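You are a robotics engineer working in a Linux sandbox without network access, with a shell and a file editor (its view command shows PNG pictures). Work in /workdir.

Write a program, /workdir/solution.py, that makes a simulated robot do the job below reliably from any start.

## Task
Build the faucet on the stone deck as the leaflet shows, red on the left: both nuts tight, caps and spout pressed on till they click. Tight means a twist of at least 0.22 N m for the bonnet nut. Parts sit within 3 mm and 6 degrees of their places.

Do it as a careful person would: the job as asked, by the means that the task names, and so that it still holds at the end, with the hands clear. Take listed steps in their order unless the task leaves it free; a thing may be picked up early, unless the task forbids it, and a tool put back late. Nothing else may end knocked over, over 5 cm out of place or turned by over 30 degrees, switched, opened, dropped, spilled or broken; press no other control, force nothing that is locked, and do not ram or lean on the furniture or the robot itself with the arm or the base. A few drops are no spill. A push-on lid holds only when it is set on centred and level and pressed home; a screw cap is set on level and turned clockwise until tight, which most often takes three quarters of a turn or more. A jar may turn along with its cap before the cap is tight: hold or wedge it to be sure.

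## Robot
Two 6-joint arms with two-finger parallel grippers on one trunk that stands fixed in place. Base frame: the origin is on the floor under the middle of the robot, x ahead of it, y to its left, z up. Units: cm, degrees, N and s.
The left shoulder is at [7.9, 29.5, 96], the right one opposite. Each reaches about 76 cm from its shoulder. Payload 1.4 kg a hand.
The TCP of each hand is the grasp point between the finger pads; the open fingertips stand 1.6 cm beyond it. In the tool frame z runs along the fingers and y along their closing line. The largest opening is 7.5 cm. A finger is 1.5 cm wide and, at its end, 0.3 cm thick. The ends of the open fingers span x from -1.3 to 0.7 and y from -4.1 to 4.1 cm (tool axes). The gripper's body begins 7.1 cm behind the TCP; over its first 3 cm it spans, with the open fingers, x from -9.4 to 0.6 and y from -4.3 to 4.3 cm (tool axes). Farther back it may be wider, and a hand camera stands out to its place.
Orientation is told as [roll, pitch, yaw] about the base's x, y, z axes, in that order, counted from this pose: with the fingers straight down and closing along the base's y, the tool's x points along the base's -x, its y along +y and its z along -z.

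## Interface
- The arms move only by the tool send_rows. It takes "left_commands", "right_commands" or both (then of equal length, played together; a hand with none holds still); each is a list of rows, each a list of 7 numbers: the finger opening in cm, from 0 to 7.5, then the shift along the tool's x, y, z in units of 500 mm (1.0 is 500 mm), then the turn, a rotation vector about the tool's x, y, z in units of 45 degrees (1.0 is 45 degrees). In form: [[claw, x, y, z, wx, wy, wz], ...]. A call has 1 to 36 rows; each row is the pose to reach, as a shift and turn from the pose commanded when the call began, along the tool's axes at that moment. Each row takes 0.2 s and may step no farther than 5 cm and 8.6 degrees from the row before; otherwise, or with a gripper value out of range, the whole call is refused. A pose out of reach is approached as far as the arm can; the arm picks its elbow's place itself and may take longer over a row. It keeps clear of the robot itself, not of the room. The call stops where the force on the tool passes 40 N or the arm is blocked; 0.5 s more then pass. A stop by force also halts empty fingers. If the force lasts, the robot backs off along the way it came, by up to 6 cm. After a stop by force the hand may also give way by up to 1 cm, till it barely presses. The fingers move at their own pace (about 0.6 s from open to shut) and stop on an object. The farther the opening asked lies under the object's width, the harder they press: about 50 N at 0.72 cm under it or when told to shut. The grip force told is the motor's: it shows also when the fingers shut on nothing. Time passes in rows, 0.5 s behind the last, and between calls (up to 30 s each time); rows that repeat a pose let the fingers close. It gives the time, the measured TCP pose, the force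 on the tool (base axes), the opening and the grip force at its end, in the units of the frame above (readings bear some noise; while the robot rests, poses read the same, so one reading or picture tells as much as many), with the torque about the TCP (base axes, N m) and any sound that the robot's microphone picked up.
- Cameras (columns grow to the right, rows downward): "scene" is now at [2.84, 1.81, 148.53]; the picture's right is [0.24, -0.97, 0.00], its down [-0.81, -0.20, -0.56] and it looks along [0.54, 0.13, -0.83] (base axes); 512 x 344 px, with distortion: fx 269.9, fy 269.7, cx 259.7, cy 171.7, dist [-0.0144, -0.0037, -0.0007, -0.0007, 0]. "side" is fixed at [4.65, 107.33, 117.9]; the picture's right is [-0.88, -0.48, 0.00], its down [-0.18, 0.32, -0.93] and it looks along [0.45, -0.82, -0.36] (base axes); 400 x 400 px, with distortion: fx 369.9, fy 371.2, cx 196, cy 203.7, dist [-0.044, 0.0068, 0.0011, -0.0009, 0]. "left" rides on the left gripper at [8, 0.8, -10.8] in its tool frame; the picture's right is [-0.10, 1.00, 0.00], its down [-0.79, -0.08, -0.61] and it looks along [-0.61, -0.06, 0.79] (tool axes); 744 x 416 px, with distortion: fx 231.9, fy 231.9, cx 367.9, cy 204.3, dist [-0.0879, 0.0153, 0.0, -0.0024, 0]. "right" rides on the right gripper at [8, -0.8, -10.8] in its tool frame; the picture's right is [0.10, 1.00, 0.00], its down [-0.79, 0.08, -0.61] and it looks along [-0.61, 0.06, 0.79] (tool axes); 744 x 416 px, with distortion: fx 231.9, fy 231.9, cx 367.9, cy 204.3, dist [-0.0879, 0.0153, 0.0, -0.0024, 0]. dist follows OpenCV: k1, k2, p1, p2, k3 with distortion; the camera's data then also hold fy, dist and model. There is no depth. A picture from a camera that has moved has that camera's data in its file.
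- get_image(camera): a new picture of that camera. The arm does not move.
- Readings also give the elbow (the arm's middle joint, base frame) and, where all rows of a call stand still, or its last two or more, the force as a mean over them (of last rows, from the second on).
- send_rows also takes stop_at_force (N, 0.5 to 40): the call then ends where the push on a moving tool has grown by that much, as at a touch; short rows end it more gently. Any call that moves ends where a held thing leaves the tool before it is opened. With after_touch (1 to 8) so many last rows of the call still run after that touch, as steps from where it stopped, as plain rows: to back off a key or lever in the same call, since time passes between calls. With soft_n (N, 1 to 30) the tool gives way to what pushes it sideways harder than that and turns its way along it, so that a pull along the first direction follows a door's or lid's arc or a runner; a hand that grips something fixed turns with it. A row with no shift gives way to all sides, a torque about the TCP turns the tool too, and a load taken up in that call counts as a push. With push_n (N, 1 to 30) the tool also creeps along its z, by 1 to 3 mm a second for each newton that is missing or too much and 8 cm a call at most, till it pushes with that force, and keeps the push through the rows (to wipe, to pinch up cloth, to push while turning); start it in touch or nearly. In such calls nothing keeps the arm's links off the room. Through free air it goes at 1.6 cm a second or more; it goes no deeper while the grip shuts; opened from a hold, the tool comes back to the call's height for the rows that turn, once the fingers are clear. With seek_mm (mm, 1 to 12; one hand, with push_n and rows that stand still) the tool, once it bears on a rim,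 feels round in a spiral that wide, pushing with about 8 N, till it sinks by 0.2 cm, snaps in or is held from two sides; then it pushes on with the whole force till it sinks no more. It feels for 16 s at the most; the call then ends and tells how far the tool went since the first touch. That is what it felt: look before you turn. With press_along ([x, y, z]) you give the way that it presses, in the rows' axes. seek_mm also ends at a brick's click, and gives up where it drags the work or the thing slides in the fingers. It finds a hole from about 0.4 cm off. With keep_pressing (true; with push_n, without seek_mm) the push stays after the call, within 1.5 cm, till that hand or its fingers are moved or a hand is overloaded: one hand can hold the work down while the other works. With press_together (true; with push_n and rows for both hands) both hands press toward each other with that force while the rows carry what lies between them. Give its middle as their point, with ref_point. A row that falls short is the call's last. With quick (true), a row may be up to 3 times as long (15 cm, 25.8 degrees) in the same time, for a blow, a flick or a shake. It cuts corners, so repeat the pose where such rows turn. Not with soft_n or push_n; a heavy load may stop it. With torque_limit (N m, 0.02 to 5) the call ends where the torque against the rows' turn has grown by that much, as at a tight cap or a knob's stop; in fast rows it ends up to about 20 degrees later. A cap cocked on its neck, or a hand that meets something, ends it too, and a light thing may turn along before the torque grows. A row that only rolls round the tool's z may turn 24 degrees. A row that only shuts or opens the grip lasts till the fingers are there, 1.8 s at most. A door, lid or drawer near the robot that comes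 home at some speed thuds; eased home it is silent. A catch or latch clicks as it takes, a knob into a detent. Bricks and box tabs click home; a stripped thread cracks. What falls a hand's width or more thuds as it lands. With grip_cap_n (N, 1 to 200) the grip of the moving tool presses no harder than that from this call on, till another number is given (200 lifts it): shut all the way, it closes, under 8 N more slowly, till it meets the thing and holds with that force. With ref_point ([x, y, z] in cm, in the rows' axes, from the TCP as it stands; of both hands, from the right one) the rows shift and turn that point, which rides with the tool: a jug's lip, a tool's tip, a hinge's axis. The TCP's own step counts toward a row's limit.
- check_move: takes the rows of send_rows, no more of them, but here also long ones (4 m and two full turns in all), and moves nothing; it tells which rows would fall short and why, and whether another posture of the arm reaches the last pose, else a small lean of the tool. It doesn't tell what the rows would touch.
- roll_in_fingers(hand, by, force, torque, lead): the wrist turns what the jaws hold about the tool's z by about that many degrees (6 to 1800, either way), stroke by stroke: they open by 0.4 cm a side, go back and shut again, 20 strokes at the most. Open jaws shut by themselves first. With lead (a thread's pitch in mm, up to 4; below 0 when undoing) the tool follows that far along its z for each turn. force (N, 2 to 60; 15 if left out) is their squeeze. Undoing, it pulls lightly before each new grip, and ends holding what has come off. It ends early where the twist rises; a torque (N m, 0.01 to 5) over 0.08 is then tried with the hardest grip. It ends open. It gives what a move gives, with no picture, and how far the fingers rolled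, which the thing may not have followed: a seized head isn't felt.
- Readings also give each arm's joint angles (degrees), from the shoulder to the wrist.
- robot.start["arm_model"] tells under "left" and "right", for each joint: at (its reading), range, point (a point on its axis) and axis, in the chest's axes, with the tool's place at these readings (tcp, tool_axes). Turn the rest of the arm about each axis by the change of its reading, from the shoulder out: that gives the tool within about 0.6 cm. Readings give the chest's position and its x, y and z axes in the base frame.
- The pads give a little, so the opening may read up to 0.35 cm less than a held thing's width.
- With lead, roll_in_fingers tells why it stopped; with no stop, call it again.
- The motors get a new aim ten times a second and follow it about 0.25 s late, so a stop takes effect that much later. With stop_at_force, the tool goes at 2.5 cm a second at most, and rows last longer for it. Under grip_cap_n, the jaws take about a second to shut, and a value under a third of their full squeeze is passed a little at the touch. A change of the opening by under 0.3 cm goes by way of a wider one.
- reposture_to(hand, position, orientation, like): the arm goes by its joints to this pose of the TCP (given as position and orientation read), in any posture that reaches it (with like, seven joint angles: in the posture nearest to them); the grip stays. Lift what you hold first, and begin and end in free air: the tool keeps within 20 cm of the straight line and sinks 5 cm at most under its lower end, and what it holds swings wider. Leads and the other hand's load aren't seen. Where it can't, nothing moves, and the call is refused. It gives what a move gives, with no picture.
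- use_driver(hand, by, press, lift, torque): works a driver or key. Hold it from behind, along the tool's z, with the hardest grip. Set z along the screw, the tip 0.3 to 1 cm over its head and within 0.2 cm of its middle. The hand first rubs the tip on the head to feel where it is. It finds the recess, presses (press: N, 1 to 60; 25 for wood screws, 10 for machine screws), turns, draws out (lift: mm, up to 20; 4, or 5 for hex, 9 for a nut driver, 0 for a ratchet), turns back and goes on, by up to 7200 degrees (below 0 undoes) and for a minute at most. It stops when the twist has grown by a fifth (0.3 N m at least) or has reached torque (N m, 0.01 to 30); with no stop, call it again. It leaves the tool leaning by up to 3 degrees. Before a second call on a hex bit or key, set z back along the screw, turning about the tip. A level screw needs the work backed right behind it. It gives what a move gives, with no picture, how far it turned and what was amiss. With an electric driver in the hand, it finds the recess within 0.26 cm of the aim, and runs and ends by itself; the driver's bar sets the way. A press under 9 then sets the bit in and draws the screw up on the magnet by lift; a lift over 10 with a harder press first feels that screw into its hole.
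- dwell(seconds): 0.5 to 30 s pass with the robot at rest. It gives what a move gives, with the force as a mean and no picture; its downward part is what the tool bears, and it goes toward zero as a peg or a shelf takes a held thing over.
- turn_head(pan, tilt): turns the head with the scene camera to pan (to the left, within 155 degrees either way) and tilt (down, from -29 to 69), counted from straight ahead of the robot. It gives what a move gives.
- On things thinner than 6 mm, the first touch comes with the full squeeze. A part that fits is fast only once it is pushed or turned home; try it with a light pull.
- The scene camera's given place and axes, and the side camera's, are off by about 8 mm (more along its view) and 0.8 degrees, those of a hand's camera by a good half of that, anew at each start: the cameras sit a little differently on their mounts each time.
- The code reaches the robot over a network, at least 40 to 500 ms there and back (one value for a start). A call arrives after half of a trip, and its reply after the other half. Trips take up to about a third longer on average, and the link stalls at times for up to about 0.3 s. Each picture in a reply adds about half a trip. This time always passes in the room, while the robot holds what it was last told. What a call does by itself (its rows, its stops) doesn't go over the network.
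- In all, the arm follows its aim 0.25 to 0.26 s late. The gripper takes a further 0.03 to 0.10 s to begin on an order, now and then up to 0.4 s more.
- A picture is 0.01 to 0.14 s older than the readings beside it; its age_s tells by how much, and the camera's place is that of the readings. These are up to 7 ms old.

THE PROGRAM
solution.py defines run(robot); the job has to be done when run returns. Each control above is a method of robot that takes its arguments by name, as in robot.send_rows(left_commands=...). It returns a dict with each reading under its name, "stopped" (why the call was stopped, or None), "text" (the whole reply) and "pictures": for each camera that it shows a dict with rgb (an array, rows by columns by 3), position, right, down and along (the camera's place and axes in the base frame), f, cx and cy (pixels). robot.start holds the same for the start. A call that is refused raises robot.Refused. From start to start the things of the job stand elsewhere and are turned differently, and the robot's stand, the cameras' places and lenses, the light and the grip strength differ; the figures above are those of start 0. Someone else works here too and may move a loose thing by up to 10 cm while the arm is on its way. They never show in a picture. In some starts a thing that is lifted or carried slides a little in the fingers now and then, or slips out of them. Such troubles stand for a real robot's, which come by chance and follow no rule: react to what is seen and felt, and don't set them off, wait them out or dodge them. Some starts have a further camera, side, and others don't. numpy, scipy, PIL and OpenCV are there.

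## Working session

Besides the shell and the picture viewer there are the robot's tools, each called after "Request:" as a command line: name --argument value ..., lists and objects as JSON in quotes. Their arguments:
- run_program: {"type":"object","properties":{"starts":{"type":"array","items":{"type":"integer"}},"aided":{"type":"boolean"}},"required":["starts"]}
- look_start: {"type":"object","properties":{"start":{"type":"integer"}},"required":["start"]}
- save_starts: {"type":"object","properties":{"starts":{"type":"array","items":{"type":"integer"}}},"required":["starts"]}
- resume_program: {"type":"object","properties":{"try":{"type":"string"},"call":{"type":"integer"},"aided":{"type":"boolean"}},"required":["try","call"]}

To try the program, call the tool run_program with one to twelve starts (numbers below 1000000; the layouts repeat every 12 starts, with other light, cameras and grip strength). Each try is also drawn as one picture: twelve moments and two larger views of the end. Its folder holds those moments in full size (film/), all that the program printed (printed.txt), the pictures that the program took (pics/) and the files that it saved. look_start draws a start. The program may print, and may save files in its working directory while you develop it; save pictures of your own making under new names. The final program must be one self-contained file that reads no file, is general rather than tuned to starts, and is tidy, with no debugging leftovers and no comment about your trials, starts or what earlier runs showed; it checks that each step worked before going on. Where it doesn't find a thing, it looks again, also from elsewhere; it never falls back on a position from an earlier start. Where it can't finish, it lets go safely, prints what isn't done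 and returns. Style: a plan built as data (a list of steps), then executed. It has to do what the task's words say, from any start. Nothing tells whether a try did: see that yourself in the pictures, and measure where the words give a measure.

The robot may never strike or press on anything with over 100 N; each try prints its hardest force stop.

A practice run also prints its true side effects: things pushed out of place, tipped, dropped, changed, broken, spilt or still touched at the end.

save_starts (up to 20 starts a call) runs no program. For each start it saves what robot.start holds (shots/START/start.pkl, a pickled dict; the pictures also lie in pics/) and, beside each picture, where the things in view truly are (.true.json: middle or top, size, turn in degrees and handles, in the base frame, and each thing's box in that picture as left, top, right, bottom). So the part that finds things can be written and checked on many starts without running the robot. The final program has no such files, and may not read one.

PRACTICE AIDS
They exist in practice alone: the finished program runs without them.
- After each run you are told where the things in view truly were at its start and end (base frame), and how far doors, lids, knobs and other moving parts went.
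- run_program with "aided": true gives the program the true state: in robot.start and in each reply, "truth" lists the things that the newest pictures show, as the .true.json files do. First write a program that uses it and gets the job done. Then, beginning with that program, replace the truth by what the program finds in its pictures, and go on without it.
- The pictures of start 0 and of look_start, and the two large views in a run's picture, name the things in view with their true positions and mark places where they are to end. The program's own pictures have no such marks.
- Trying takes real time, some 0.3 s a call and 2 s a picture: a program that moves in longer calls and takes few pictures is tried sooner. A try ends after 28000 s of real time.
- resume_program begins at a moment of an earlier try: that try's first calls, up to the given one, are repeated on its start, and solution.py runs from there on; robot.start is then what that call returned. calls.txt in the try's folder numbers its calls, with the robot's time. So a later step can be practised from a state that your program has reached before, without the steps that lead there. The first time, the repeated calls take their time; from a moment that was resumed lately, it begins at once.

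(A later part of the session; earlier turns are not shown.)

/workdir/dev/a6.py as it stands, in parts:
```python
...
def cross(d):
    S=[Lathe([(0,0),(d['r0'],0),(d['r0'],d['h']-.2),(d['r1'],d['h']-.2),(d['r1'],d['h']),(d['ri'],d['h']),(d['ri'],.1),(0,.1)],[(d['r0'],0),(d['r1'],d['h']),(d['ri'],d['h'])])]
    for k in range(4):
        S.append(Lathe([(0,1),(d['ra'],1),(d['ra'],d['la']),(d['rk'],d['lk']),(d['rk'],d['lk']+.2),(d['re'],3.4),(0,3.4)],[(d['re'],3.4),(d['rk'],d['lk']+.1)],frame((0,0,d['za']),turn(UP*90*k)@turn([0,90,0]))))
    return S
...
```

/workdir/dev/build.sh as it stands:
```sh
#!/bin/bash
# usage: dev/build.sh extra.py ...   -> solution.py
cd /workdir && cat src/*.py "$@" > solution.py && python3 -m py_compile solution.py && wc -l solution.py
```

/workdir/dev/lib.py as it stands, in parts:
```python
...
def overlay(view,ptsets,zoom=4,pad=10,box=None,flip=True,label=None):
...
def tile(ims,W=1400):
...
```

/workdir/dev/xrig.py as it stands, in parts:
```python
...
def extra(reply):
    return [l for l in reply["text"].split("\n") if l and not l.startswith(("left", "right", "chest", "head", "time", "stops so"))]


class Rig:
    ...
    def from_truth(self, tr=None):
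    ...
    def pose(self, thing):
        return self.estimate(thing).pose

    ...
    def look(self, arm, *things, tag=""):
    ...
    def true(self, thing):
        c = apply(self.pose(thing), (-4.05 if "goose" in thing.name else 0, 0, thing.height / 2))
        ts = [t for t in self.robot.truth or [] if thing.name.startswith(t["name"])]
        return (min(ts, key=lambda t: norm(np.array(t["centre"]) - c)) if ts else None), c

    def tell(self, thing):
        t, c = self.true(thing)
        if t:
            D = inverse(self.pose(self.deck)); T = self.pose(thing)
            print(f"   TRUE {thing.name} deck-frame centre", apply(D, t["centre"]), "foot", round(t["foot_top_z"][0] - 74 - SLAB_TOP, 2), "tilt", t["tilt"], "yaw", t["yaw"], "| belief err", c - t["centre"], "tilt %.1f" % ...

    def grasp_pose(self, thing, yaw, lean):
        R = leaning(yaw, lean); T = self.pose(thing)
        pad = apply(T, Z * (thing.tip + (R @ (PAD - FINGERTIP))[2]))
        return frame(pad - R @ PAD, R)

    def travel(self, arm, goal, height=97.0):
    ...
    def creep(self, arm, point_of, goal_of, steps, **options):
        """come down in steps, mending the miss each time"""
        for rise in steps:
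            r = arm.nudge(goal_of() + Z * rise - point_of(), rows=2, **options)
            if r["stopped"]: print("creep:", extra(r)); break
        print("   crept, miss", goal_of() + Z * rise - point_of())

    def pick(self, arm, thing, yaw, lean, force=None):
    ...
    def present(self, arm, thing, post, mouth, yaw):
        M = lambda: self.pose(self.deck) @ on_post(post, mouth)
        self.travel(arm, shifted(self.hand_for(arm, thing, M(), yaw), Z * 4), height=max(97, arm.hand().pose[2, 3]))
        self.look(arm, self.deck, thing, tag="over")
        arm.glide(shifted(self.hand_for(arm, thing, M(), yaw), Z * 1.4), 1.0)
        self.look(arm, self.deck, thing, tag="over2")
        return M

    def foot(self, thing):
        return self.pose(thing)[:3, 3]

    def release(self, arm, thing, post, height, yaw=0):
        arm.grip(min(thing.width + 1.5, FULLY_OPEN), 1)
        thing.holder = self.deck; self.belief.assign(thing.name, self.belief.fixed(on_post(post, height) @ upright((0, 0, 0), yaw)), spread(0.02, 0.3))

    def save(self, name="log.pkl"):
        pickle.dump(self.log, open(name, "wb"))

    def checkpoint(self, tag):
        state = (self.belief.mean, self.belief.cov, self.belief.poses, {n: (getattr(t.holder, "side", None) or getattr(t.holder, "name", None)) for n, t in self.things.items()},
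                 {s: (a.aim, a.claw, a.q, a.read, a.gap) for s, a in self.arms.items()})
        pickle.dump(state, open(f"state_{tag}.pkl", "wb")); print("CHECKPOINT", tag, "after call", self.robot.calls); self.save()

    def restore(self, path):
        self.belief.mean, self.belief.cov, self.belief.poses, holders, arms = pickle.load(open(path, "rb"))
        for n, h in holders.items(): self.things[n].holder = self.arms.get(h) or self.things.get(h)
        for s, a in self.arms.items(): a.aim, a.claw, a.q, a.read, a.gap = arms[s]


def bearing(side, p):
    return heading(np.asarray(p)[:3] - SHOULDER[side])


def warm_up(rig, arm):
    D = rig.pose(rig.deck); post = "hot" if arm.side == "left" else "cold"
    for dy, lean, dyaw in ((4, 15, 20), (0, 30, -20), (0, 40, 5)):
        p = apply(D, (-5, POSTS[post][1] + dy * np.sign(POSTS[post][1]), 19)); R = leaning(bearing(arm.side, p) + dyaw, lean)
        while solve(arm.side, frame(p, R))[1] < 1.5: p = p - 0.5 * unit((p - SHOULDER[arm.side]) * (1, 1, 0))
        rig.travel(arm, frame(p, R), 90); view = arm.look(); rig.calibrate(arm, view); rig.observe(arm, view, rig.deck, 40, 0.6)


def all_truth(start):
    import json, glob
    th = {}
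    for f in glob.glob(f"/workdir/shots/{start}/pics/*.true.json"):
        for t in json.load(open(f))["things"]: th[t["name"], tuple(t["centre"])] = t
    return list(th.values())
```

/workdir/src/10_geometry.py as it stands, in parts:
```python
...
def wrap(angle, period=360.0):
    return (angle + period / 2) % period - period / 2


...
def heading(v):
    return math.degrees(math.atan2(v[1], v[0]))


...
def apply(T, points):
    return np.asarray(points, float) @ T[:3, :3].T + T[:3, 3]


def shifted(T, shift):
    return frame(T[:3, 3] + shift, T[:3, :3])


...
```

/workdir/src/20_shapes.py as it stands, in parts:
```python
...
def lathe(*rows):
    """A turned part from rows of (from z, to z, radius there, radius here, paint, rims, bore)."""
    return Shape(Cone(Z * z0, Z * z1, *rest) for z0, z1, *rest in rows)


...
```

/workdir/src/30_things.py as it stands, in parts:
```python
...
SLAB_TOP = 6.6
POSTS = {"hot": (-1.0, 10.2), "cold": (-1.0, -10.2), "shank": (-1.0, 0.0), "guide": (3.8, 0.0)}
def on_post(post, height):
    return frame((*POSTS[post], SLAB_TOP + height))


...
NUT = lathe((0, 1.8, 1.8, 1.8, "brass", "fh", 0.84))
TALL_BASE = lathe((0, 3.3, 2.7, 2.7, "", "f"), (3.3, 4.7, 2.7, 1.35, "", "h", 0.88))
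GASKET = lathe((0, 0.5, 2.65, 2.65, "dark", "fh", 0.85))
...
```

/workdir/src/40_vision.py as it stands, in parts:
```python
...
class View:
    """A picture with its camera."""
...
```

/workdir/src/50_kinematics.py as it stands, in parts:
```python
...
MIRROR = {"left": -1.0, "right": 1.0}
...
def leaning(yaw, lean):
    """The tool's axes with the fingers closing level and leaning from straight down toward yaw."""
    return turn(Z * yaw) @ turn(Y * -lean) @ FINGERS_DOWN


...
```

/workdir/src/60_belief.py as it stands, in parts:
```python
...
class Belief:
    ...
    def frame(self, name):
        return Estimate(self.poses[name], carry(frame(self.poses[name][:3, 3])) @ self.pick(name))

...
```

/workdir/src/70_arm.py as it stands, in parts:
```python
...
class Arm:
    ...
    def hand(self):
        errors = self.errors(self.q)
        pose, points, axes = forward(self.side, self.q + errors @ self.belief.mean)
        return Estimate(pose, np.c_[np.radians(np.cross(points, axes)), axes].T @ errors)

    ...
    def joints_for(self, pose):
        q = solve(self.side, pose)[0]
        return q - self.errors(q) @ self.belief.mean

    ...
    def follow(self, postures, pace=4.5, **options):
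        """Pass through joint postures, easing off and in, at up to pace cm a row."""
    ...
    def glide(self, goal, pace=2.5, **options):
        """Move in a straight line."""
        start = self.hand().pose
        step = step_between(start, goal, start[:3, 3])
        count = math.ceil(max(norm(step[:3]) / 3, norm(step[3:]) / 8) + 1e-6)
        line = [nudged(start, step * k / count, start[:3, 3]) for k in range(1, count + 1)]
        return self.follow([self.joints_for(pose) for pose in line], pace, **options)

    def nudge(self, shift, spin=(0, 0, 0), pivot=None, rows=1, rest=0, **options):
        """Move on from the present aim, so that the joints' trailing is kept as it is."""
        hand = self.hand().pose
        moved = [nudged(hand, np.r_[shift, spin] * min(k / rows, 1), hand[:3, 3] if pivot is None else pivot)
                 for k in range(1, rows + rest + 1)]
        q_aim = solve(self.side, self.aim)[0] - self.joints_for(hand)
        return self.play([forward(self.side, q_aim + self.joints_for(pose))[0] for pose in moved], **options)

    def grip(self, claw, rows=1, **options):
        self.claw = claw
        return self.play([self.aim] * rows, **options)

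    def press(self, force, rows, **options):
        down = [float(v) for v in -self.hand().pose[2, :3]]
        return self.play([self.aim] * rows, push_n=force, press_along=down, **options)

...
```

```bash
cd /workdir && grep -v '^$' runs/010*/printed.txt | grep -v 'saw faucet' | cut -c1-260
```

```text
   saw bonnet nut 1 1.00 step [-0.01 -0.08  0.3   0.16 -0.53  0.06] sd [0.36 0.32 0.19] -> [0.04 0.01 0.04]
   TRUE bonnet nut 1 deck-frame centre [-4.97 22.32  1.31] foot -6.2 tilt 0 yaw -75.0 | belief err [ 0.07 -0.07  0.02] tilt 0.2
   saw bonnet nut 1 1.00 step [-0.01 -0.03  0.19 -0.11 -0.08 -0.04] sd [0.23 0.11 0.15] -> [0.05 0.01 0.03]
   TRUE bonnet nut 1 deck-frame centre [-4.97 22.32  1.32] foot -6.2 tilt 0 yaw -75.0 | belief err [ 0.04 -0.09  0.04] tilt 0.1
   crept, miss [-0.37 -0.05 -0.3 ]
   saw bonnet nut 1 0.97 step [0.24 0.06 0.   0.08 0.31 0.02] sd [0.19 0.08 0.11] -> [0.05 0.02 0.02]
   TRUE bonnet nut 1 deck-frame centre [-4.57 22.28  1.32] foot -6.2 tilt 0 yaw -75.0 | belief err [-0.3  -0.08  0.03] tilt 0.0
grip 3.68 50.3 []
   centred by -0.242965373843128 0.3827069771652239
   saw bonnet nut 1 0.89 step [0.11 0.04 0.   0.34 0.54 0.14] sd [0.19 0.05 0.12] -> [0.04 0.01 0.02]
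   TRUE bonnet nut 1 deck-frame centre [-4.79 22.1   5.21] foot -2.3 tilt 0 yaw -73.0 | belief err [-0.17  0.06  0.19] tilt 0.4
   saw bonnet nut 1 0.71 step [ 0.04  0.03 -0.03  0.26  0.25 -0.01] sd [0.15 0.1  0.09] -> [0.04 0.02 0.02]
   TRUE bonnet nut 1 deck-frame centre [-1.26 10.05 19.61] foot 12.1 tilt 1 yaw -50.0 | belief err [-0.1  -0.09  0.07] tilt 1.1
   saw bonnet nut 1 0.69 step [ 0.02  0.02 -0.02  0.2   0.19 -0.03] sd [0.14 0.1  0.09] -> [0.04 0.03 0.02]
   TRUE bonnet nut 1 deck-frame centre [-1.24 10.35 16.81] foot 9.3 tilt 1 yaw -50.0 | belief err [-0.11 -0.15  0.1 ] tilt 1.0
   crept, miss [-0.01  0.    0.  ]
   saw bonnet nut 1 0.84 step [ 0.04  0.03  0.    1.05 -1.55  0.17] sd [0.14 0.1  0.08] -> [0.03 0.02 0.02]
   TRUE bonnet nut 1 deck-frame centre [-0.73 10.31 12.61] foot 5.1 tilt 2 yaw -47.0 | belief err [-0.14 -0.18  0.12] tilt 0.6
PRESS None [] foot [-0.28 -0.    1.64] [-1.8 -0.5  7.8] 3.68
   TRUE bonnet nut 1 deck-frame centre [-1.04 10.14  9.11] foot 1.6 tilt 0 yaw -47.0 | belief err [-0.16 -0.12  0.09] tilt 1.1
CHECKPOINT nut_on after call 24
 turn -18.8 F [ 0.3 -2.5  7.1] T [-0.05 -0.02  0.1 ] gap 3.68 foot [-0.31  0.12  1.63] None []
 turn -19.6 F [-1.7  0.3  9.6] T [-0.21  0.01  0.09] gap 3.68 foot [-0.32  0.22  1.63] None []
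 turn -19.8 F [-10.2   0.2   5.9] T [-0.13 -0.07  0.13] gap 3.68 foot [-0.25  0.22  1.63] None []
 turn -20.4 F [-9.1 -1.6  4. ] T [ 0.05 -0.03  0.11] gap 3.68 foot [-0.17  0.37  1.64] None []
   TRUE bonnet nut 1 deck-frame centre [-1.04 10.13  9.11] foot 1.6 tilt 0 yaw -125.0 | belief err [-0.09  0.23  0.07] tilt 0.4
CHECKPOINT stroke0 after call 33
 turn -17.9 F [ 7.1 -2.1 -0.7] T [-0.17 -0.1   0.14] gap 3.72 foot [-0.21  0.08  1.4 ] None []
 turn -20.1 F [-0.3 -0.3 -0.7] T [-0.2  -0.21  0.12] gap 3.68 foot [-0.22  0.14  1.38] None []
 turn -19.7 F [-6.1 -0.5 -0.4] T [-0.36  0.12  0.12] gap 3.68 foot [-0.23  0.08  1.39] None []
 turn -19.6 F [-4.9 -1.8 -0.8] T [-0.26  0.27  0.1 ] gap 3.68 foot [-0.16  0.24  1.4 ] None []
   TRUE bonnet nut 1 deck-frame centre [-1.05 10.13  9.01] foot 1.5 tilt 0 yaw 158.0 | belief err [-0.06  0.2  -0.15] tilt 0.3
CHECKPOINT stroke1 after call 42
 turn -18.4 F [ 1.2 -2.4  5.4] T [-0.2  -0.1   0.13] gap 3.68 foot [-0.03  0.17  1.55] None []
 turn -20.0 F [ 2.9 -1.3  3.4] T [-0.19  0.05  0.15] gap 3.68 foot [-0.05  0.06  1.59] None []
 turn -20.0 F [-5.7 -0.6  1.9] T [-0.19  0.06  0.1 ] gap 3.68 foot [-0.03 -0.    1.58] None []
 turn -19.4 F [-6.7  0.8  0.4] T [-0.2   0.18  0.11] gap 3.68 foot [-0.   -0.03  1.57] None []
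   TRUE bonnet nut 1 deck-frame centre [-1.05 10.13  9.01] foot 1.5 tilt 0 yaw 80.0 | belief err [0.14 0.01 0.1 ] tilt 0.3
CHECKPOINT stroke2 after call 51
 turn -18.4 F [ 5.2 -0.8  1.9] T [-0.13 -0.04  0.11] gap 3.6 foot [-0.04  0.18  1.55] None []
 turn -20.2 F [-3.9  0.9  0.4] T [-0.21 -0.1   0.1 ] gap 3.6 foot [-0.03 -0.03  1.54] None []
 turn -19.9 F [-5.1 -1.4  0. ] T [-0.19  0.11  0.12] gap 3.6 foot [-0.02  0.04  1.53] None []
 turn -19.8 F [-6.3 -1.5 -0.4] T [-0.03  0.19  0.13] gap 3.6 foot [0.   0.08 1.55] None []
   TRUE bonnet nut 1 deck-frame centre [-1.05 10.13  9.01] foot 1.5 tilt 0 yaw 0.0 | belief err [0.13 0.03 0.04] tilt 0.9
CHECKPOINT stroke3 after call 60
 turn -18.1 F [ 3.6 -1.1  2.8] T [-0.21 -0.19  0.1 ] gap 3.52 foot [-0.02  0.09  1.51] None []
 turn -20.3 F [2.2 0.  2.3] T [-0.15 -0.06  0.1 ] gap 3.52 foot [0.   0.01 1.52] None []
 turn -19.7 F [-6.5 -0.5  1.8] T [-0.34  0.11  0.16] gap 3.52 foot [ 0.   -0.12  1.5 ] None []
 turn -20.2 F [-7.2 -1.  -0.1] T [-0.19 -0.03  0.12] gap 3.52 foot [0.04 0.04 1.52] None []
   TRUE bonnet nut 1 deck-frame centre [-1.05 10.13  9.  ] foot 1.4 tilt 0 yaw -78.0 | belief err [ 0.18 -0.03  0.02] tilt 0.6
CHECKPOINT stroke4 after call 69
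 turn -18.0 F [ 1.7 -0.2  2.6] T [-0.25 -0.17  0.1 ] gap 3.56 foot [0.01 0.16 1.56] None []
 turn -20.2 F [ 4.5 -0.6  3.5] T [-0.21  0.06  0.09] gap 3.56 foot [0.05 0.03 1.55] None []
 turn -19.9 F [-6.3 -0.1  0.6] T [-0.28  0.01  0.08] gap 3.56 foot [ 0.09 -0.09  1.54] None []
 turn -19.7 F [-5.5 -0.5 -0.5] T [-0.36  0.25  0.09] gap 3.56 foot [ 0.05 -0.19  1.56] None []
   TRUE bonnet nut 1 deck-frame centre [-1.05 10.13  8.9 ] foot 1.4 tilt 0 yaw -154.0 | belief err [ 0.22 -0.1   0.17] tilt 0.8
CHECKPOINT stroke5 after call 78
 turn -18.1 F [ 4.8 -0.8  2.2] T [-0.23 -0.26  0.1 ] gap 3.68 foot [0.01 0.16 1.57] None []
 turn -20.1 F [ 4.2 -0.7  4.1] T [-0.2   0.18  0.12] gap 3.68 foot [0.02 0.08 1.53] None []
 turn -19.6 F [-2.8 -0.2 -4.6] T [-0.41  0.08  0.16] gap 3.68 foot [ 0.08 -0.09  1.62] None []
 turn -19.9 F [-4.7 -0.7 -3.6] T [-0.42  0.29  0.12] gap 3.68 foot [ 0.06 -0.08  1.6 ] None []
   TRUE bonnet nut 1 deck-frame centre [-1.05 10.13  8.9 ] foot 1.4 tilt 0 yaw 129.0 | belief err [ 0.2  -0.06  0.19] tilt 1.4
CHECKPOINT stroke6 after call 87
CHECKPOINT tight after call 87
```

```bash
cd /workdir && tail -4 runs/010_start10/calls.txt | cut -c1-150; head -3 runs/010_start10/calls.txt | cut -c1-150; cat > dev/x4.py <<'E'


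def run(robot):
    rig = Rig(robot); rig.restore("/workdir/runs/010_start10/state_tight.pkl"); arm = rig.arms["left"]; T = rig.things
    part = T["bonnet nut 1"]
    at = lambda h: (rig.pose(rig.deck) @ on_post("hot", h))[:3, 3]
    high = 0
    for stroke in range(9):
        for k in range(6):
            h0 = heading(arm.read[:3, 1])
            r = arm.nudge((0, 0, 0), Z * -80 / 6, at(2), rows=2, rest=2)
            print(" turn %.1f lag %.1f" % (wrap(heading(arm.read[:3, 1]) - h0), wrap(heading(arm.read[:3, 1]) - heading(arm.aim[:3, 1]))), "F", arm.force, "T", arm.torque, "gap", arm.gap, r["stopped"], extra(r))
            high += abs(arm.torque[2]) > 0.3
            if high: rig.look(arm, tag="turned"); rig.tell(part)
            if high >= 5: break
        if not high: rig.look(arm, tag="turned"); rig.tell(part)
        if high >= 5: break
        arm.grip(5.2)
        arm.nudge((0, 0, 0), Z * 80, at(2), rows=10, rest=0); arm.grip(0.0)
        rig.checkpoint(f"stroke{stroke}")
    rig.checkpoint("tight")
    print("\n" * 1500)
E
dev/build.sh dev/xrig.py dev/x4.py
```

```text
150 273.1 s send_rows
151 276.4 s send_rows
152 277.3 s send_rows
153 278.9 s send_rows
1 2.5 s send_rows
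2 2.6 s get_image
3 5.5 s send_rows
1028 solution.py
```

Request:
resume_program --try "010_start10" --call 153 --aided true

```text
start 10: the program ran to its end; ended at 411 s after 90 calls; force stops 0; side effects: none; picture: runs/011_start10/film.png
truly, at the start (base frame, cm): faucet deck middle [52.5, 17.6, 80.2], turned -85.0 degrees; red cartridge middle [50.1, 63.2, 77.9], turned 125.0 degrees; tall handle base middle [36.9, 28.0, 76.3], turned 0.0 degrees; cross handle middle [63.6, 45.7, 75.3], turned 30.0 degrees; blue cartridge middle [29.3, -33.2, 77.9], turned -51.0 degrees; tall handle base middle [35.8, 18.8, 76.3], turned 9.0 degrees; cross handle middle [33.1, 5.7, 75.1], turned -53.0 degrees; spout gasket middle [55.0, 53.5, 75.5], turned -90.0 degrees; low spout base middle [39.1, 53.9, 75.4], turned 12.0 degrees; lift rod middle [40.5, -22.5, 79.1], turned -90.0 degrees; bonnet nut middle [45.6, 39.4, 75.3], turned -75.0 degrees; red index cap middle [32.3, 63.7, 74.8], turned -54.0 degrees; bonnet nut middle [47.4, -13.1, 75.3], turned -7.0 degrees; blue index cap middle [42.0, -18.9, 75.1], turned 76.0 degrees; gooseneck spout middle [52.3, -22.0, 81.4], turned -90.0 degrees; white rod cap middle [44.1, -32.5, 75.1], turned 162.0 degrees
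truly, at the end (base frame, cm): faucet deck middle [52.5, 17.6, 80.2], turned -85.0 degrees; red cartridge middle [50.7, 27.6, 84.5], turned -42.0 degrees; tall handle base middle [36.9, 28.0, 76.3], turned 0.0 degrees; cross handle middle [63.5, 45.8, 75.2], turned 28.0 degrees; blue cartridge middle [29.3, -33.2, 77.9], turned -51.0 degrees; tall handle base middle [35.8, 18.8, 76.3], turned 9.0 degrees; cross handle middle [33.1, 5.7, 75.1], turned -53.0 degrees; spout gasket middle [55.3, 53.8, 75.5], turned -90.0 degrees; low spout base middle [39.4, 54.1, 75.4], turned 12.0 degrees; lift rod middle [40.5, -22.5, 79.1], turned -90.0 degrees; bonnet nut middle [50.6, 27.6, 82.7], turned -21.0 degrees; red index cap middle [32.3, 63.7, 74.8], turned -54.0 degrees; bonnet nut middle [47.4, -13.1, 75.3], turned -7.0 degrees; blue index cap middle [42.0, -18.9, 75.1], turned 76.0 degrees; gooseneck spout middle [52.3, -22.0, 81.4], turned -90.0 degrees; white rod cap middle [44.1, -32.5, 75.1], turned 162.0 degrees
24  0.13  0.22] gap 0.44 None []
 turn -13.1 lag 3.7 F [-3.6  3.5 -5.1] T [-0.37 -0.04  0.23] gap 0.44 None []
 turn -13.3 lag 3.5 F [-3.1  2.4 -7. ] T [-0.51  0.09  0.13] gap 0.44 None []
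   TRUE bonnet nut 1 deck-frame centre [-1.05 10.13  8.7 ] foot 1.2 tilt 0 yaw -14.0 | belief err [ 2.03 -1.7   1.13] tilt 6.7
CHECKPOINT stroke7 after call 80
 turn -11.1 lag 2.8 F [3.1 2.9 2.9] T [-0.34 -0.16  0.04] gap 0.32 None []
 turn -13.5 lag 2.9 F [5.7 1.9 1.5] T [-0.19 -0.03  0.16] gap 0.28 None []
 turn -13.2 lag 3.2 F [4.6 2.  0.3] T [-0.22  0.05  0.12] gap 0.28 None []
 turn -13.6 lag 2.9 F [ 6.1  3.2 -1.6] T [-0.34  0.01  0.08] gap 0.24 None []
 turn -13.0 lag 3.1 F [-4.   2.4 -5.3] T [-0.36 -0.05  0.14] gap 0.24 None []
 turn -13.1 lag 3.0 F [-3.4  1.6 -6.3] T [-0.32  0.02  0.11] gap 0.24 None []
   TRUE bonnet nut 1 deck-frame centre [-1.05 10.13  8.7 ] foot 1.2 tilt 0 yaw -21.0 | belief err [ 3.05 -2.35  1.42] tilt 9.7
CHECKPOINT stroke8 after call 90
CHECKPOINT tight after call 90
```

```bash
cd /workdir && grep -v '^$' runs/011*/printed.txt | grep -v 'saw faucet' | cut -c1-200 | sed 's/| belief.*//; s/None \[\]//'
```

```text
 turn -11.5 lag 1.6 F [ 4.7 -1.8  2.4] T [-0.18 -0.13  0.15] gap 3.68 
 turn -13.6 lag 1.4 F [ 5.4 -1.   3.2] T [-0.2   0.02  0.1 ] gap 3.68 
 turn -13.8 lag 0.9 F [ 4.5 -1.2  3.2] T [-0.07  0.12  0.12] gap 3.68 
 turn -13.0 lag 1.2 F [ 2.5 -0.7  1.2] T [-0.19  0.16  0.1 ] gap 3.68 
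 turn -13.0 lag 1.5 F [-6.3 -0.3 -0.1] T [-0.26  0.13  0.12] gap 3.68 
 turn -13.2 lag 1.6 F [-3.6 -0.6 -0.1] T [-0.15  0.18  0.1 ] gap 3.68 
   TRUE bonnet nut 1 deck-frame centre [-1.05 10.13  8.9 ] foot 1.4 tilt 0 yaw 48.0 
CHECKPOINT stroke0 after call 10
 turn -11.7 lag 1.5 F [-5.4  0.9  1.4] T [-0.28 -0.27  0.13] gap 3.6 
 turn -13.5 lag 1.5 F [ 3.4 -1.4  3.1] T [-0.3   0.14  0.1 ] gap 3.6 
 turn -13.7 lag 1.2 F [4.5 0.1 2.7] T [-0.2   0.08  0.12] gap 3.6 
 turn -13.1 lag 1.4 F [-0.3 -0.2  1.9] T [-0.24  0.05  0.12] gap 3.6 
 turn -13.3 lag 1.4 F [-5.9 -0.4  0.7] T [-0.21  0.09  0.12] gap 3.6 
 turn -12.8 lag 1.8 F [-4.  -1.3 -1.2] T [-0.25  0.31  0.14] gap 3.6 
   TRUE bonnet nut 1 deck-frame centre [-1.05 10.13  8.8 ] foot 1.3 tilt 0 yaw -32.0 
CHECKPOINT stroke1 after call 20
 turn -11.6 lag 1.6 F [ 3.6 -1.4  3.5] T [-0.28 -0.18  0.12] gap 3.52 
 turn -13.5 lag 1.6 F [ 4.4 -1.   2.8] T [-0.27 -0.1   0.1 ] gap 3.52 
 turn -13.4 lag 1.6 F [0.2 0.7 3. ] T [-0.27 -0.03  0.11] gap 3.52 
 turn -13.6 lag 1.3 F [-0.6  0.   1.1] T [-0.19  0.05  0.13] gap 3.52 
 turn -13.1 lag 1.5 F [-2.8 -0.4  1. ] T [-0.19  0.16  0.08] gap 3.52 
 turn -13.0 lag 1.7 F [-6.3 -0.5  0.8] T [-0.18  0.23  0.13] gap 3.52 
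   TRUE bonnet nut 1 deck-frame centre [-1.05 10.13  8.8 ] foot 1.3 tilt 0 yaw -110.0 
CHECKPOINT stroke2 after call 30
 turn -11.6 lag 1.8 F [-0.1 -0.6  2.4] T [-0.33 -0.24  0.1 ] gap 3.56 
 turn -13.7 lag 1.5 F [ 2.6 -1.7  4.2] T [-0.34 -0.12  0.13] gap 3.56 
 turn -13.2 lag 1.7 F [ 2.1 -0.3  6.7] T [-0.31  0.01  0.11] gap 3.56 
 turn -13.7 lag 1.3 F [-2.4  0.2  4.9] T [-0.18 -0.04  0.15] gap 3.56 
 turn -12.9 lag 1.7 F [-5.4 -0.7  0.1] T [-0.28  0.11  0.11] gap 3.56 
 turn -13.2 lag 1.7 F [-4.2 -1.  -0.1] T [-0.36  0.25  0.13] gap 3.56 
   TRUE bonnet nut 1 deck-frame centre [-1.05 10.13  8.8 ] foot 1.3 tilt 0 yaw 173.0 
CHECKPOINT stroke3 after call 40
 turn -11.8 lag 1.5 F [ 5.6 -0.2  2. ] T [-0.16 -0.17  0.13] gap 3.56 
 turn -13.2 lag 1.7 F [ 0.4 -0.9  2.4] T [-0.24 -0.09  0.09] gap 3.56 
 turn -13.8 lag 1.3 F [ 4.7 -1.3  1.9] T [-0.13  0.03  0.12] gap 3.56 
 turn -13.6 lag 1.1 F [ 0.5 -0.6  2.2] T [-0.11 -0.02  0.1 ] gap 3.56 
 turn -13.2 lag 1.1 F [-7.6 -0.5  1.1] T [-0.03  0.    0.13] gap 3.56 
 turn -13.0 lag 1.3 F [-5.  -1.   0.6] T [-0.16  0.1   0.14] gap 3.56 
   TRUE bonnet nut 1 deck-frame centre [-1.05 10.13  8.7 ] foot 1.2 tilt 0 yaw 95.0 
CHECKPOINT stroke4 after call 50
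 turn -12.0 lag 1.5 F [-2.2 -1.   2.2] T [-0.21 -0.3   0.15] gap 3.56 
 turn -13.4 lag 1.5 F [ 5.3 -0.9  1.8] T [-0.18  0.01  0.15] gap 3.56 
 turn -13.4 lag 1.4 F [5.5 0.3 1.4] T [-0.14  0.08  0.09] gap 3.56 
 turn -13.9 lag 0.9 F [-0.7  0.   3.2] T [-0.07 -0.06  0.12] gap 3.56 
 turn -13.1 lag 1.1 F [-3.4 -1.  -1.2] T [-0.08  0.01  0.1 ] gap 3.56 
 turn -13.1 lag 1.2 F [-4.2 -0.3  0.3] T [-0.15  0.12  0.11] gap 3.56 
   TRUE bonnet nut 1 deck-frame centre [-1.05 10.13  8.7 ] foot 1.2 tilt 0 yaw 17.0 
CHECKPOINT stroke5 after call 60
 turn -12.4 lag 2.3 F [-3.1  3.   2.2] T [-0.14 -0.08  0.1 ] gap 0.52 
 turn -13.4 lag 2.4 F [6.6 0.6 4.2] T [-0.12  0.02  0.12] gap 0.52 
 turn -13.3 lag 2.5 F [1.7 2.2 2.1] T [-0.18  0.04  0.17] gap 0.52 
 turn -13.2 lag 2.6 F [1.3 2.2 1.3] T [-0.2   0.17  0.17] gap 0.52 
 turn -13.4 lag 2.3 F [-0.8  1.7  0.3] T [-0.22  0.23  0.16] gap 0.52 
 turn -13.1 lag 2.4 F [-0.9  0.7 -0.1] T [-0.25  0.18  0.18] gap 0.52 
   TRUE bonnet nut 1 deck-frame centre [-1.05 10.13  8.7 ] foot 1.2 tilt 0 yaw -14.0 
CHECKPOINT stroke6 after call 70
 turn -11.2 lag 3.5 F [3.8 2.6 2.3] T [-0.29 -0.2   0.2 ] gap 0.48 
 turn -13.7 lag 3.4 F [0.7 3.6 2.6] T [-0.31 -0.04  0.15] gap 0.48 
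 turn -13.3 lag 3.6 F [5.7 3.2 1.6] T [-0.26  0.    0.22] gap 0.44 
 turn -13.3 lag 3.7 F [6.7 4.1 0.1] T [-0.24  0.13  0.22] gap 0.44 
 turn -13.1 lag 3.7 F [-3.6  3.5 -5.1] T [-0.37 -0.04  0.23] gap 0.44 
 turn -13.3 lag 3.5 F [-3.1  2.4 -7. ] T [-0.51  0.09  0.13] gap 0.44 
   TRUE bonnet nut 1 deck-frame centre [-1.05 10.13  8.7 ] foot 1.2 tilt 0 yaw -14.0 
CHECKPOINT stroke7 after call 80
 turn -11.1 lag 2.8 F [3.1 2.9 2.9] T [-0.34 -0.16  0.04] gap 0.32 
 turn -13.5 lag 2.9 F [5.7 1.9 1.5] T [-0.19 -0.03  0.16] gap 0.28 
 turn -13.2 lag 3.2 F [4.6 2.  0.3] T [-0.22  0.05  0.12] gap 0.28 
 turn -13.6 lag 2.9 F [ 6.1  3.2 -1.6] T [-0.34  0.01  0.08] gap 0.24 
 turn -13.0 lag 3.1 F [-4.   2.4 -5.3] T [-0.36 -0.05  0.14] gap 0.24 
 turn -13.1 lag 3.0 F [-3.4  1.6 -6.3] T [-0.32  0.02  0.11] gap 0.24 
   TRUE bonnet nut 1 deck-frame centre [-1.05 10.13  8.7 ] foot 1.2 tilt 0 yaw -21.0 
CHECKPOINT stroke8 after call 90
CHECKPOINT tight after call 90
```

```bash
cd /workdir
cat > dev/b11.py <<'E'
import sys; sys.path.insert(0,'dev')
from lib import *
L=pickle.load(open('runs/009_start10/log.pkl','rb'))+pickle.load(open('runs/010_start10/log.pkl','rb'))
ims=[]
for e in L:
    if e['tag'] in('hover',) or (e['tag']=='at' and 'nut' in e['names'][0]):
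        v=View(e['pic']); ims.append(overlay(v,[np.zeros((0,2))],1,box=(0,0,744,416),label=e['tag']))
e=[e for e in L if e['tag']=='turned'][-1]; ims.append(overlay(View(e['pic']),[np.zeros((0,2))],1,box=(0,0,744,416),label=e['tag']))
cv2.imwrite('v/a.png',tile(ims,1500))
E
python3 dev/b11.py
```

```text
(no output)
```

View /workdir/v/a.png

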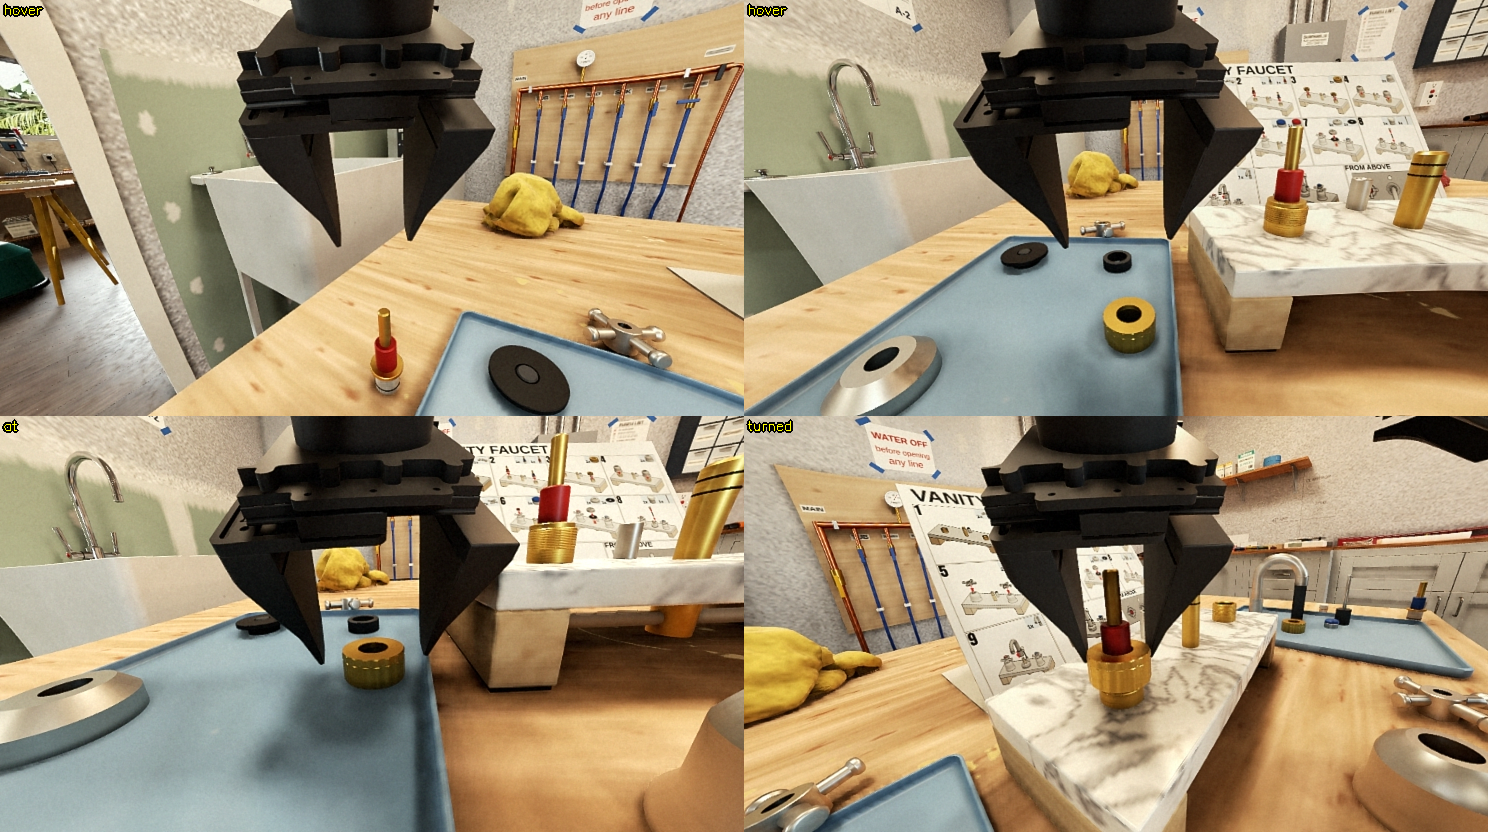

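```bash
cd /workdir && python3 - <<'E'
s=open('src/30_things.py').read()
s=s.replace('''TALL_BASE = lathe((0, 3.3, 2.7, 2.7, "", "f"), (3.3, 4.7, 2.7, 1.35, "", "h", 0.88))''','''TALL_BASE = lathe((0, 0.8, 2.7, 2.35, "", "f"), (0.8, 3.3, 2.35, 2.3, "", "h"), (3.3, 4.7, 2.3, 1.35, "", "h", 0.88))''')
open('src/30_things.py','w').write(s)
E
cat > dev/x5.py <<'E'


def insert(rig, arm, part, post, mouth, seat, yaw, force=8, click=0, free=None):
    M = rig.present(arm, part, post, mouth, yaw) if free is None else rig.present(arm, part, post, free, yaw)
    at = lambda h: (rig.pose(rig.deck) @ on_post(post, h))[:3, 3]
    top = mouth if free is None else free
    rig.creep(arm, lambda: rig.foot(part), lambda: at(0), [top + 0.9, top + 0.6, top + 0.3] + ([] if free is None else list(np.arange(free - 0.5, mouth + 0.2, -0.7))))
    rig.look(arm, rig.deck, part, tag="mouth")
    say = lambda w, r: print(w, r["stopped"], extra(r), "foot", rig.foot(part) - at(0), arm.force, arm.gap, "t", r["time"])
    say("PRESS", arm.press(force, 6 + int((mouth - seat) * 3.5))); rig.look(arm, rig.deck, tag="in"); rig.tell(part)
    if rig.foot(part)[2] - at(0)[2] > mouth - 0.3:
        say("SEEK", arm.press(force, 5, seek_mm=4)); rig.look(arm, rig.deck, tag="in"); rig.tell(part)
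    for f in ((14, 20, 28) if click else ()):
        r = arm.press(f, 10); say(f"CLICK{f}", r); rig.look(arm, tag="in"); rig.tell(part)
        if "click" in r["text"]: break
    t, _ = rig.true(part); h = t["foot_top_z"][0] - 74 - SLAB_TOP if t else seat
    rig.release(arm, part, post, h); arm.glide(shifted(arm.hand().pose, Z * (part.height - part.tip + 2.5))); rig.look(arm, tag="done"); rig.tell(part)
    t, _ = rig.true(part); h = t["foot_top_z"][0] - 74 - SLAB_TOP if t else seat
    rig.belief.poses[part.name] = on_post(post, h)
    rig.checkpoint(part.name.replace(" ", "_"))
    return h


def park(rig, arm):
    rig.travel(arm, frame((30, -48 * MIRROR[arm.side], 100), leaning(-35 * MIRROR[arm.side], 10)))


def turn_nut(rig, arm, part, post, yaw):
    at = lambda: (rig.pose(rig.deck) @ on_post(post, 0))[:3, 3]; high = 0
    for stroke in range(16):
        rig.belief.poses[part.name] = on_post(post, max(1.6 - stroke * 0.05, 1.2))
        G = lambda a: rig.grasp_pose(part, yaw + a, 25)
        arm.claw = 5.2; a0 = wrap(heading(np.cross(arm.hand().pose[:3, 1], Z)) - yaw)
        arm.follow([arm.joints_for(G(a)) for a in np.linspace(a0, 55, 8)[1:]]); miss = G(55)[:3, 3] - arm.hand().pose[:3, 3]; arm.grip(0.0)
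        if stroke < 8:
            r = arm.follow([arm.joints_for(G(a)) for a in np.linspace(55, -55, 12)[1:]], torque_limit=0.25)
            print(stroke, "miss", miss, "turned to %.0f" % wrap(heading(np.cross(arm.hand().pose[:3, 1], Z)) - yaw), arm.force, arm.torque, arm.gap, extra(r), r["time"])
        else:
            for a in np.arange(45, -56, -10):
                r = arm.follow([arm.joints_for(G(a))]); arm.grip(0.0, 2); high += arm.torque[2] > 0.2 or high > 0
                print(stroke, "aim", a, "at %.1f" % wrap(heading(np.cross(arm.hand().pose[:3, 1], Z)) - yaw), arm.force, arm.torque, arm.gap, extra(r), extra(rig.robot.last))
                if high: rig.look(arm, tag="turned"); rig.tell(part)
                if high > 13: return
        rig.look(arm, tag="turned"); rig.tell(part); arm.grip(5.2); rig.checkpoint(f"stroke{stroke}")


def run(robot):
    import os
    rig = Rig(robot); T = rig.things; L, R = rig.arms["left"], rig.arms["right"]
    layout = 10 if robot.start["truth"][0]["centre"][1] > 15 else 6
    branch = "A"
    if layout == 6:
        try: os.close(os.open("/workdir/dev/lockB", os.O_CREAT | os.O_EXCL)); branch = "B"
        except FileExistsError: branch = "C"
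    print(branch, os.getcwd()); rig.from_truth(all_truth(layout))
    to = lambda arm, post: bearing(arm.side, apply(rig.pose(rig.deck), (*POSTS[post], 0)))
    get = lambda arm, part, lean=35, yaw=None, **kw: rig.pick(arm, part, bearing(arm.side, rig.foot(part)) if yaw is None else yaw, lean, **kw)
    try:
        if branch == "A":
            warm_up(rig, L); get(L, T["red cartridge"]); insert(rig, L, T["red cartridge"], "hot", 2.1, 0, to(L, "hot"))
            nut = T["bonnet nut 1"]; nut.tip = 0.8; get(L, nut, 25); insert(rig, L, nut, "hot", 4.87, 1.6, to(L, "hot"), 6, free=7.8)
            nut.tip = 0.3; L.glide(rig.grasp_pose(nut, to(L, "hot"), 25)); turn_nut(rig, L, nut, "hot", to(L, "hot"))
        if branch == "C":
            park(rig, L); warm_up(rig, R); y = to(R, "cold")
            get(R, T["blue cartridge"]); insert(rig, R, T["blue cartridge"], "cold", 2.1, 0, y)
            p = T["tall handle base 2"]; p.width = 4.8; get(R, p); insert(rig, R, p, "cold", 2.5, 0, y, free=7.8)
            p = T["cross handle 2"]; a = heading(rig.pose(p)[:3, 0]); b = bearing("right", rig.foot(p)); get(R, p, 35, b + wrap(a + 45 - b, 90))
            a = heading(rig.pose(rig.deck)[:3, 0]); h = insert(rig, R, p, "cold", 7.8, 4.9, y + wrap(a + 45 - y, 90), click=1)
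            p = T["blue index cap"]; get(R, p); insert(rig, R, p, "cold", max(7.8, h + 2.2), 7.0, y + wrap(a + 45 - y, 90), click=1)
        if branch == "B":
            park(rig, R); warm_up(rig, L); y = to(L, "shank")
            p = T["spout gasket"]; get(L, p, force=8); insert(rig, L, p, "shank", 5.8, 0.3, y, 4)
            p = T["low spout base"]; get(L, p); insert(rig, L, p, "shank", 5.8, 0.5, y, 6)
            park(rig, L); warm_up(rig, R); y = to(R, "guide")
            p = T["lift rod"]; get(R, p, 47); h = insert(rig, R, p, "guide", 3.1, 0, y, 5)
            p = T["white rod cap"]; get(R, p, 47); insert(rig, R, p, "guide", h + 9.5, h + 8.5, y, 5, click=1)
            p = T["gooseneck spout"]; get(R, p, 40, heading(rig.pose(p)[:3, 0]) + 55); insert(rig, R, p, "shank", 5.8, 2.6, heading(rig.pose(rig.deck)[:3, 0]) + 55, click=1)
    finally:
        rig.save()
    print("\n" * 1500)
E
rm -f dev/lockB; dev/build.sh dev/xrig.py dev/x5.py; python3 - <<'E'
import json,glob
for s in (6,10): print(len({(t['name'],tuple(t['centre'])) for f in glob.glob(f'/workdir/shots/{s}/pics/*.true.json') for t in json.load(open(f))['things']}))
E
```

```text
1086 solution.py
16
16
```

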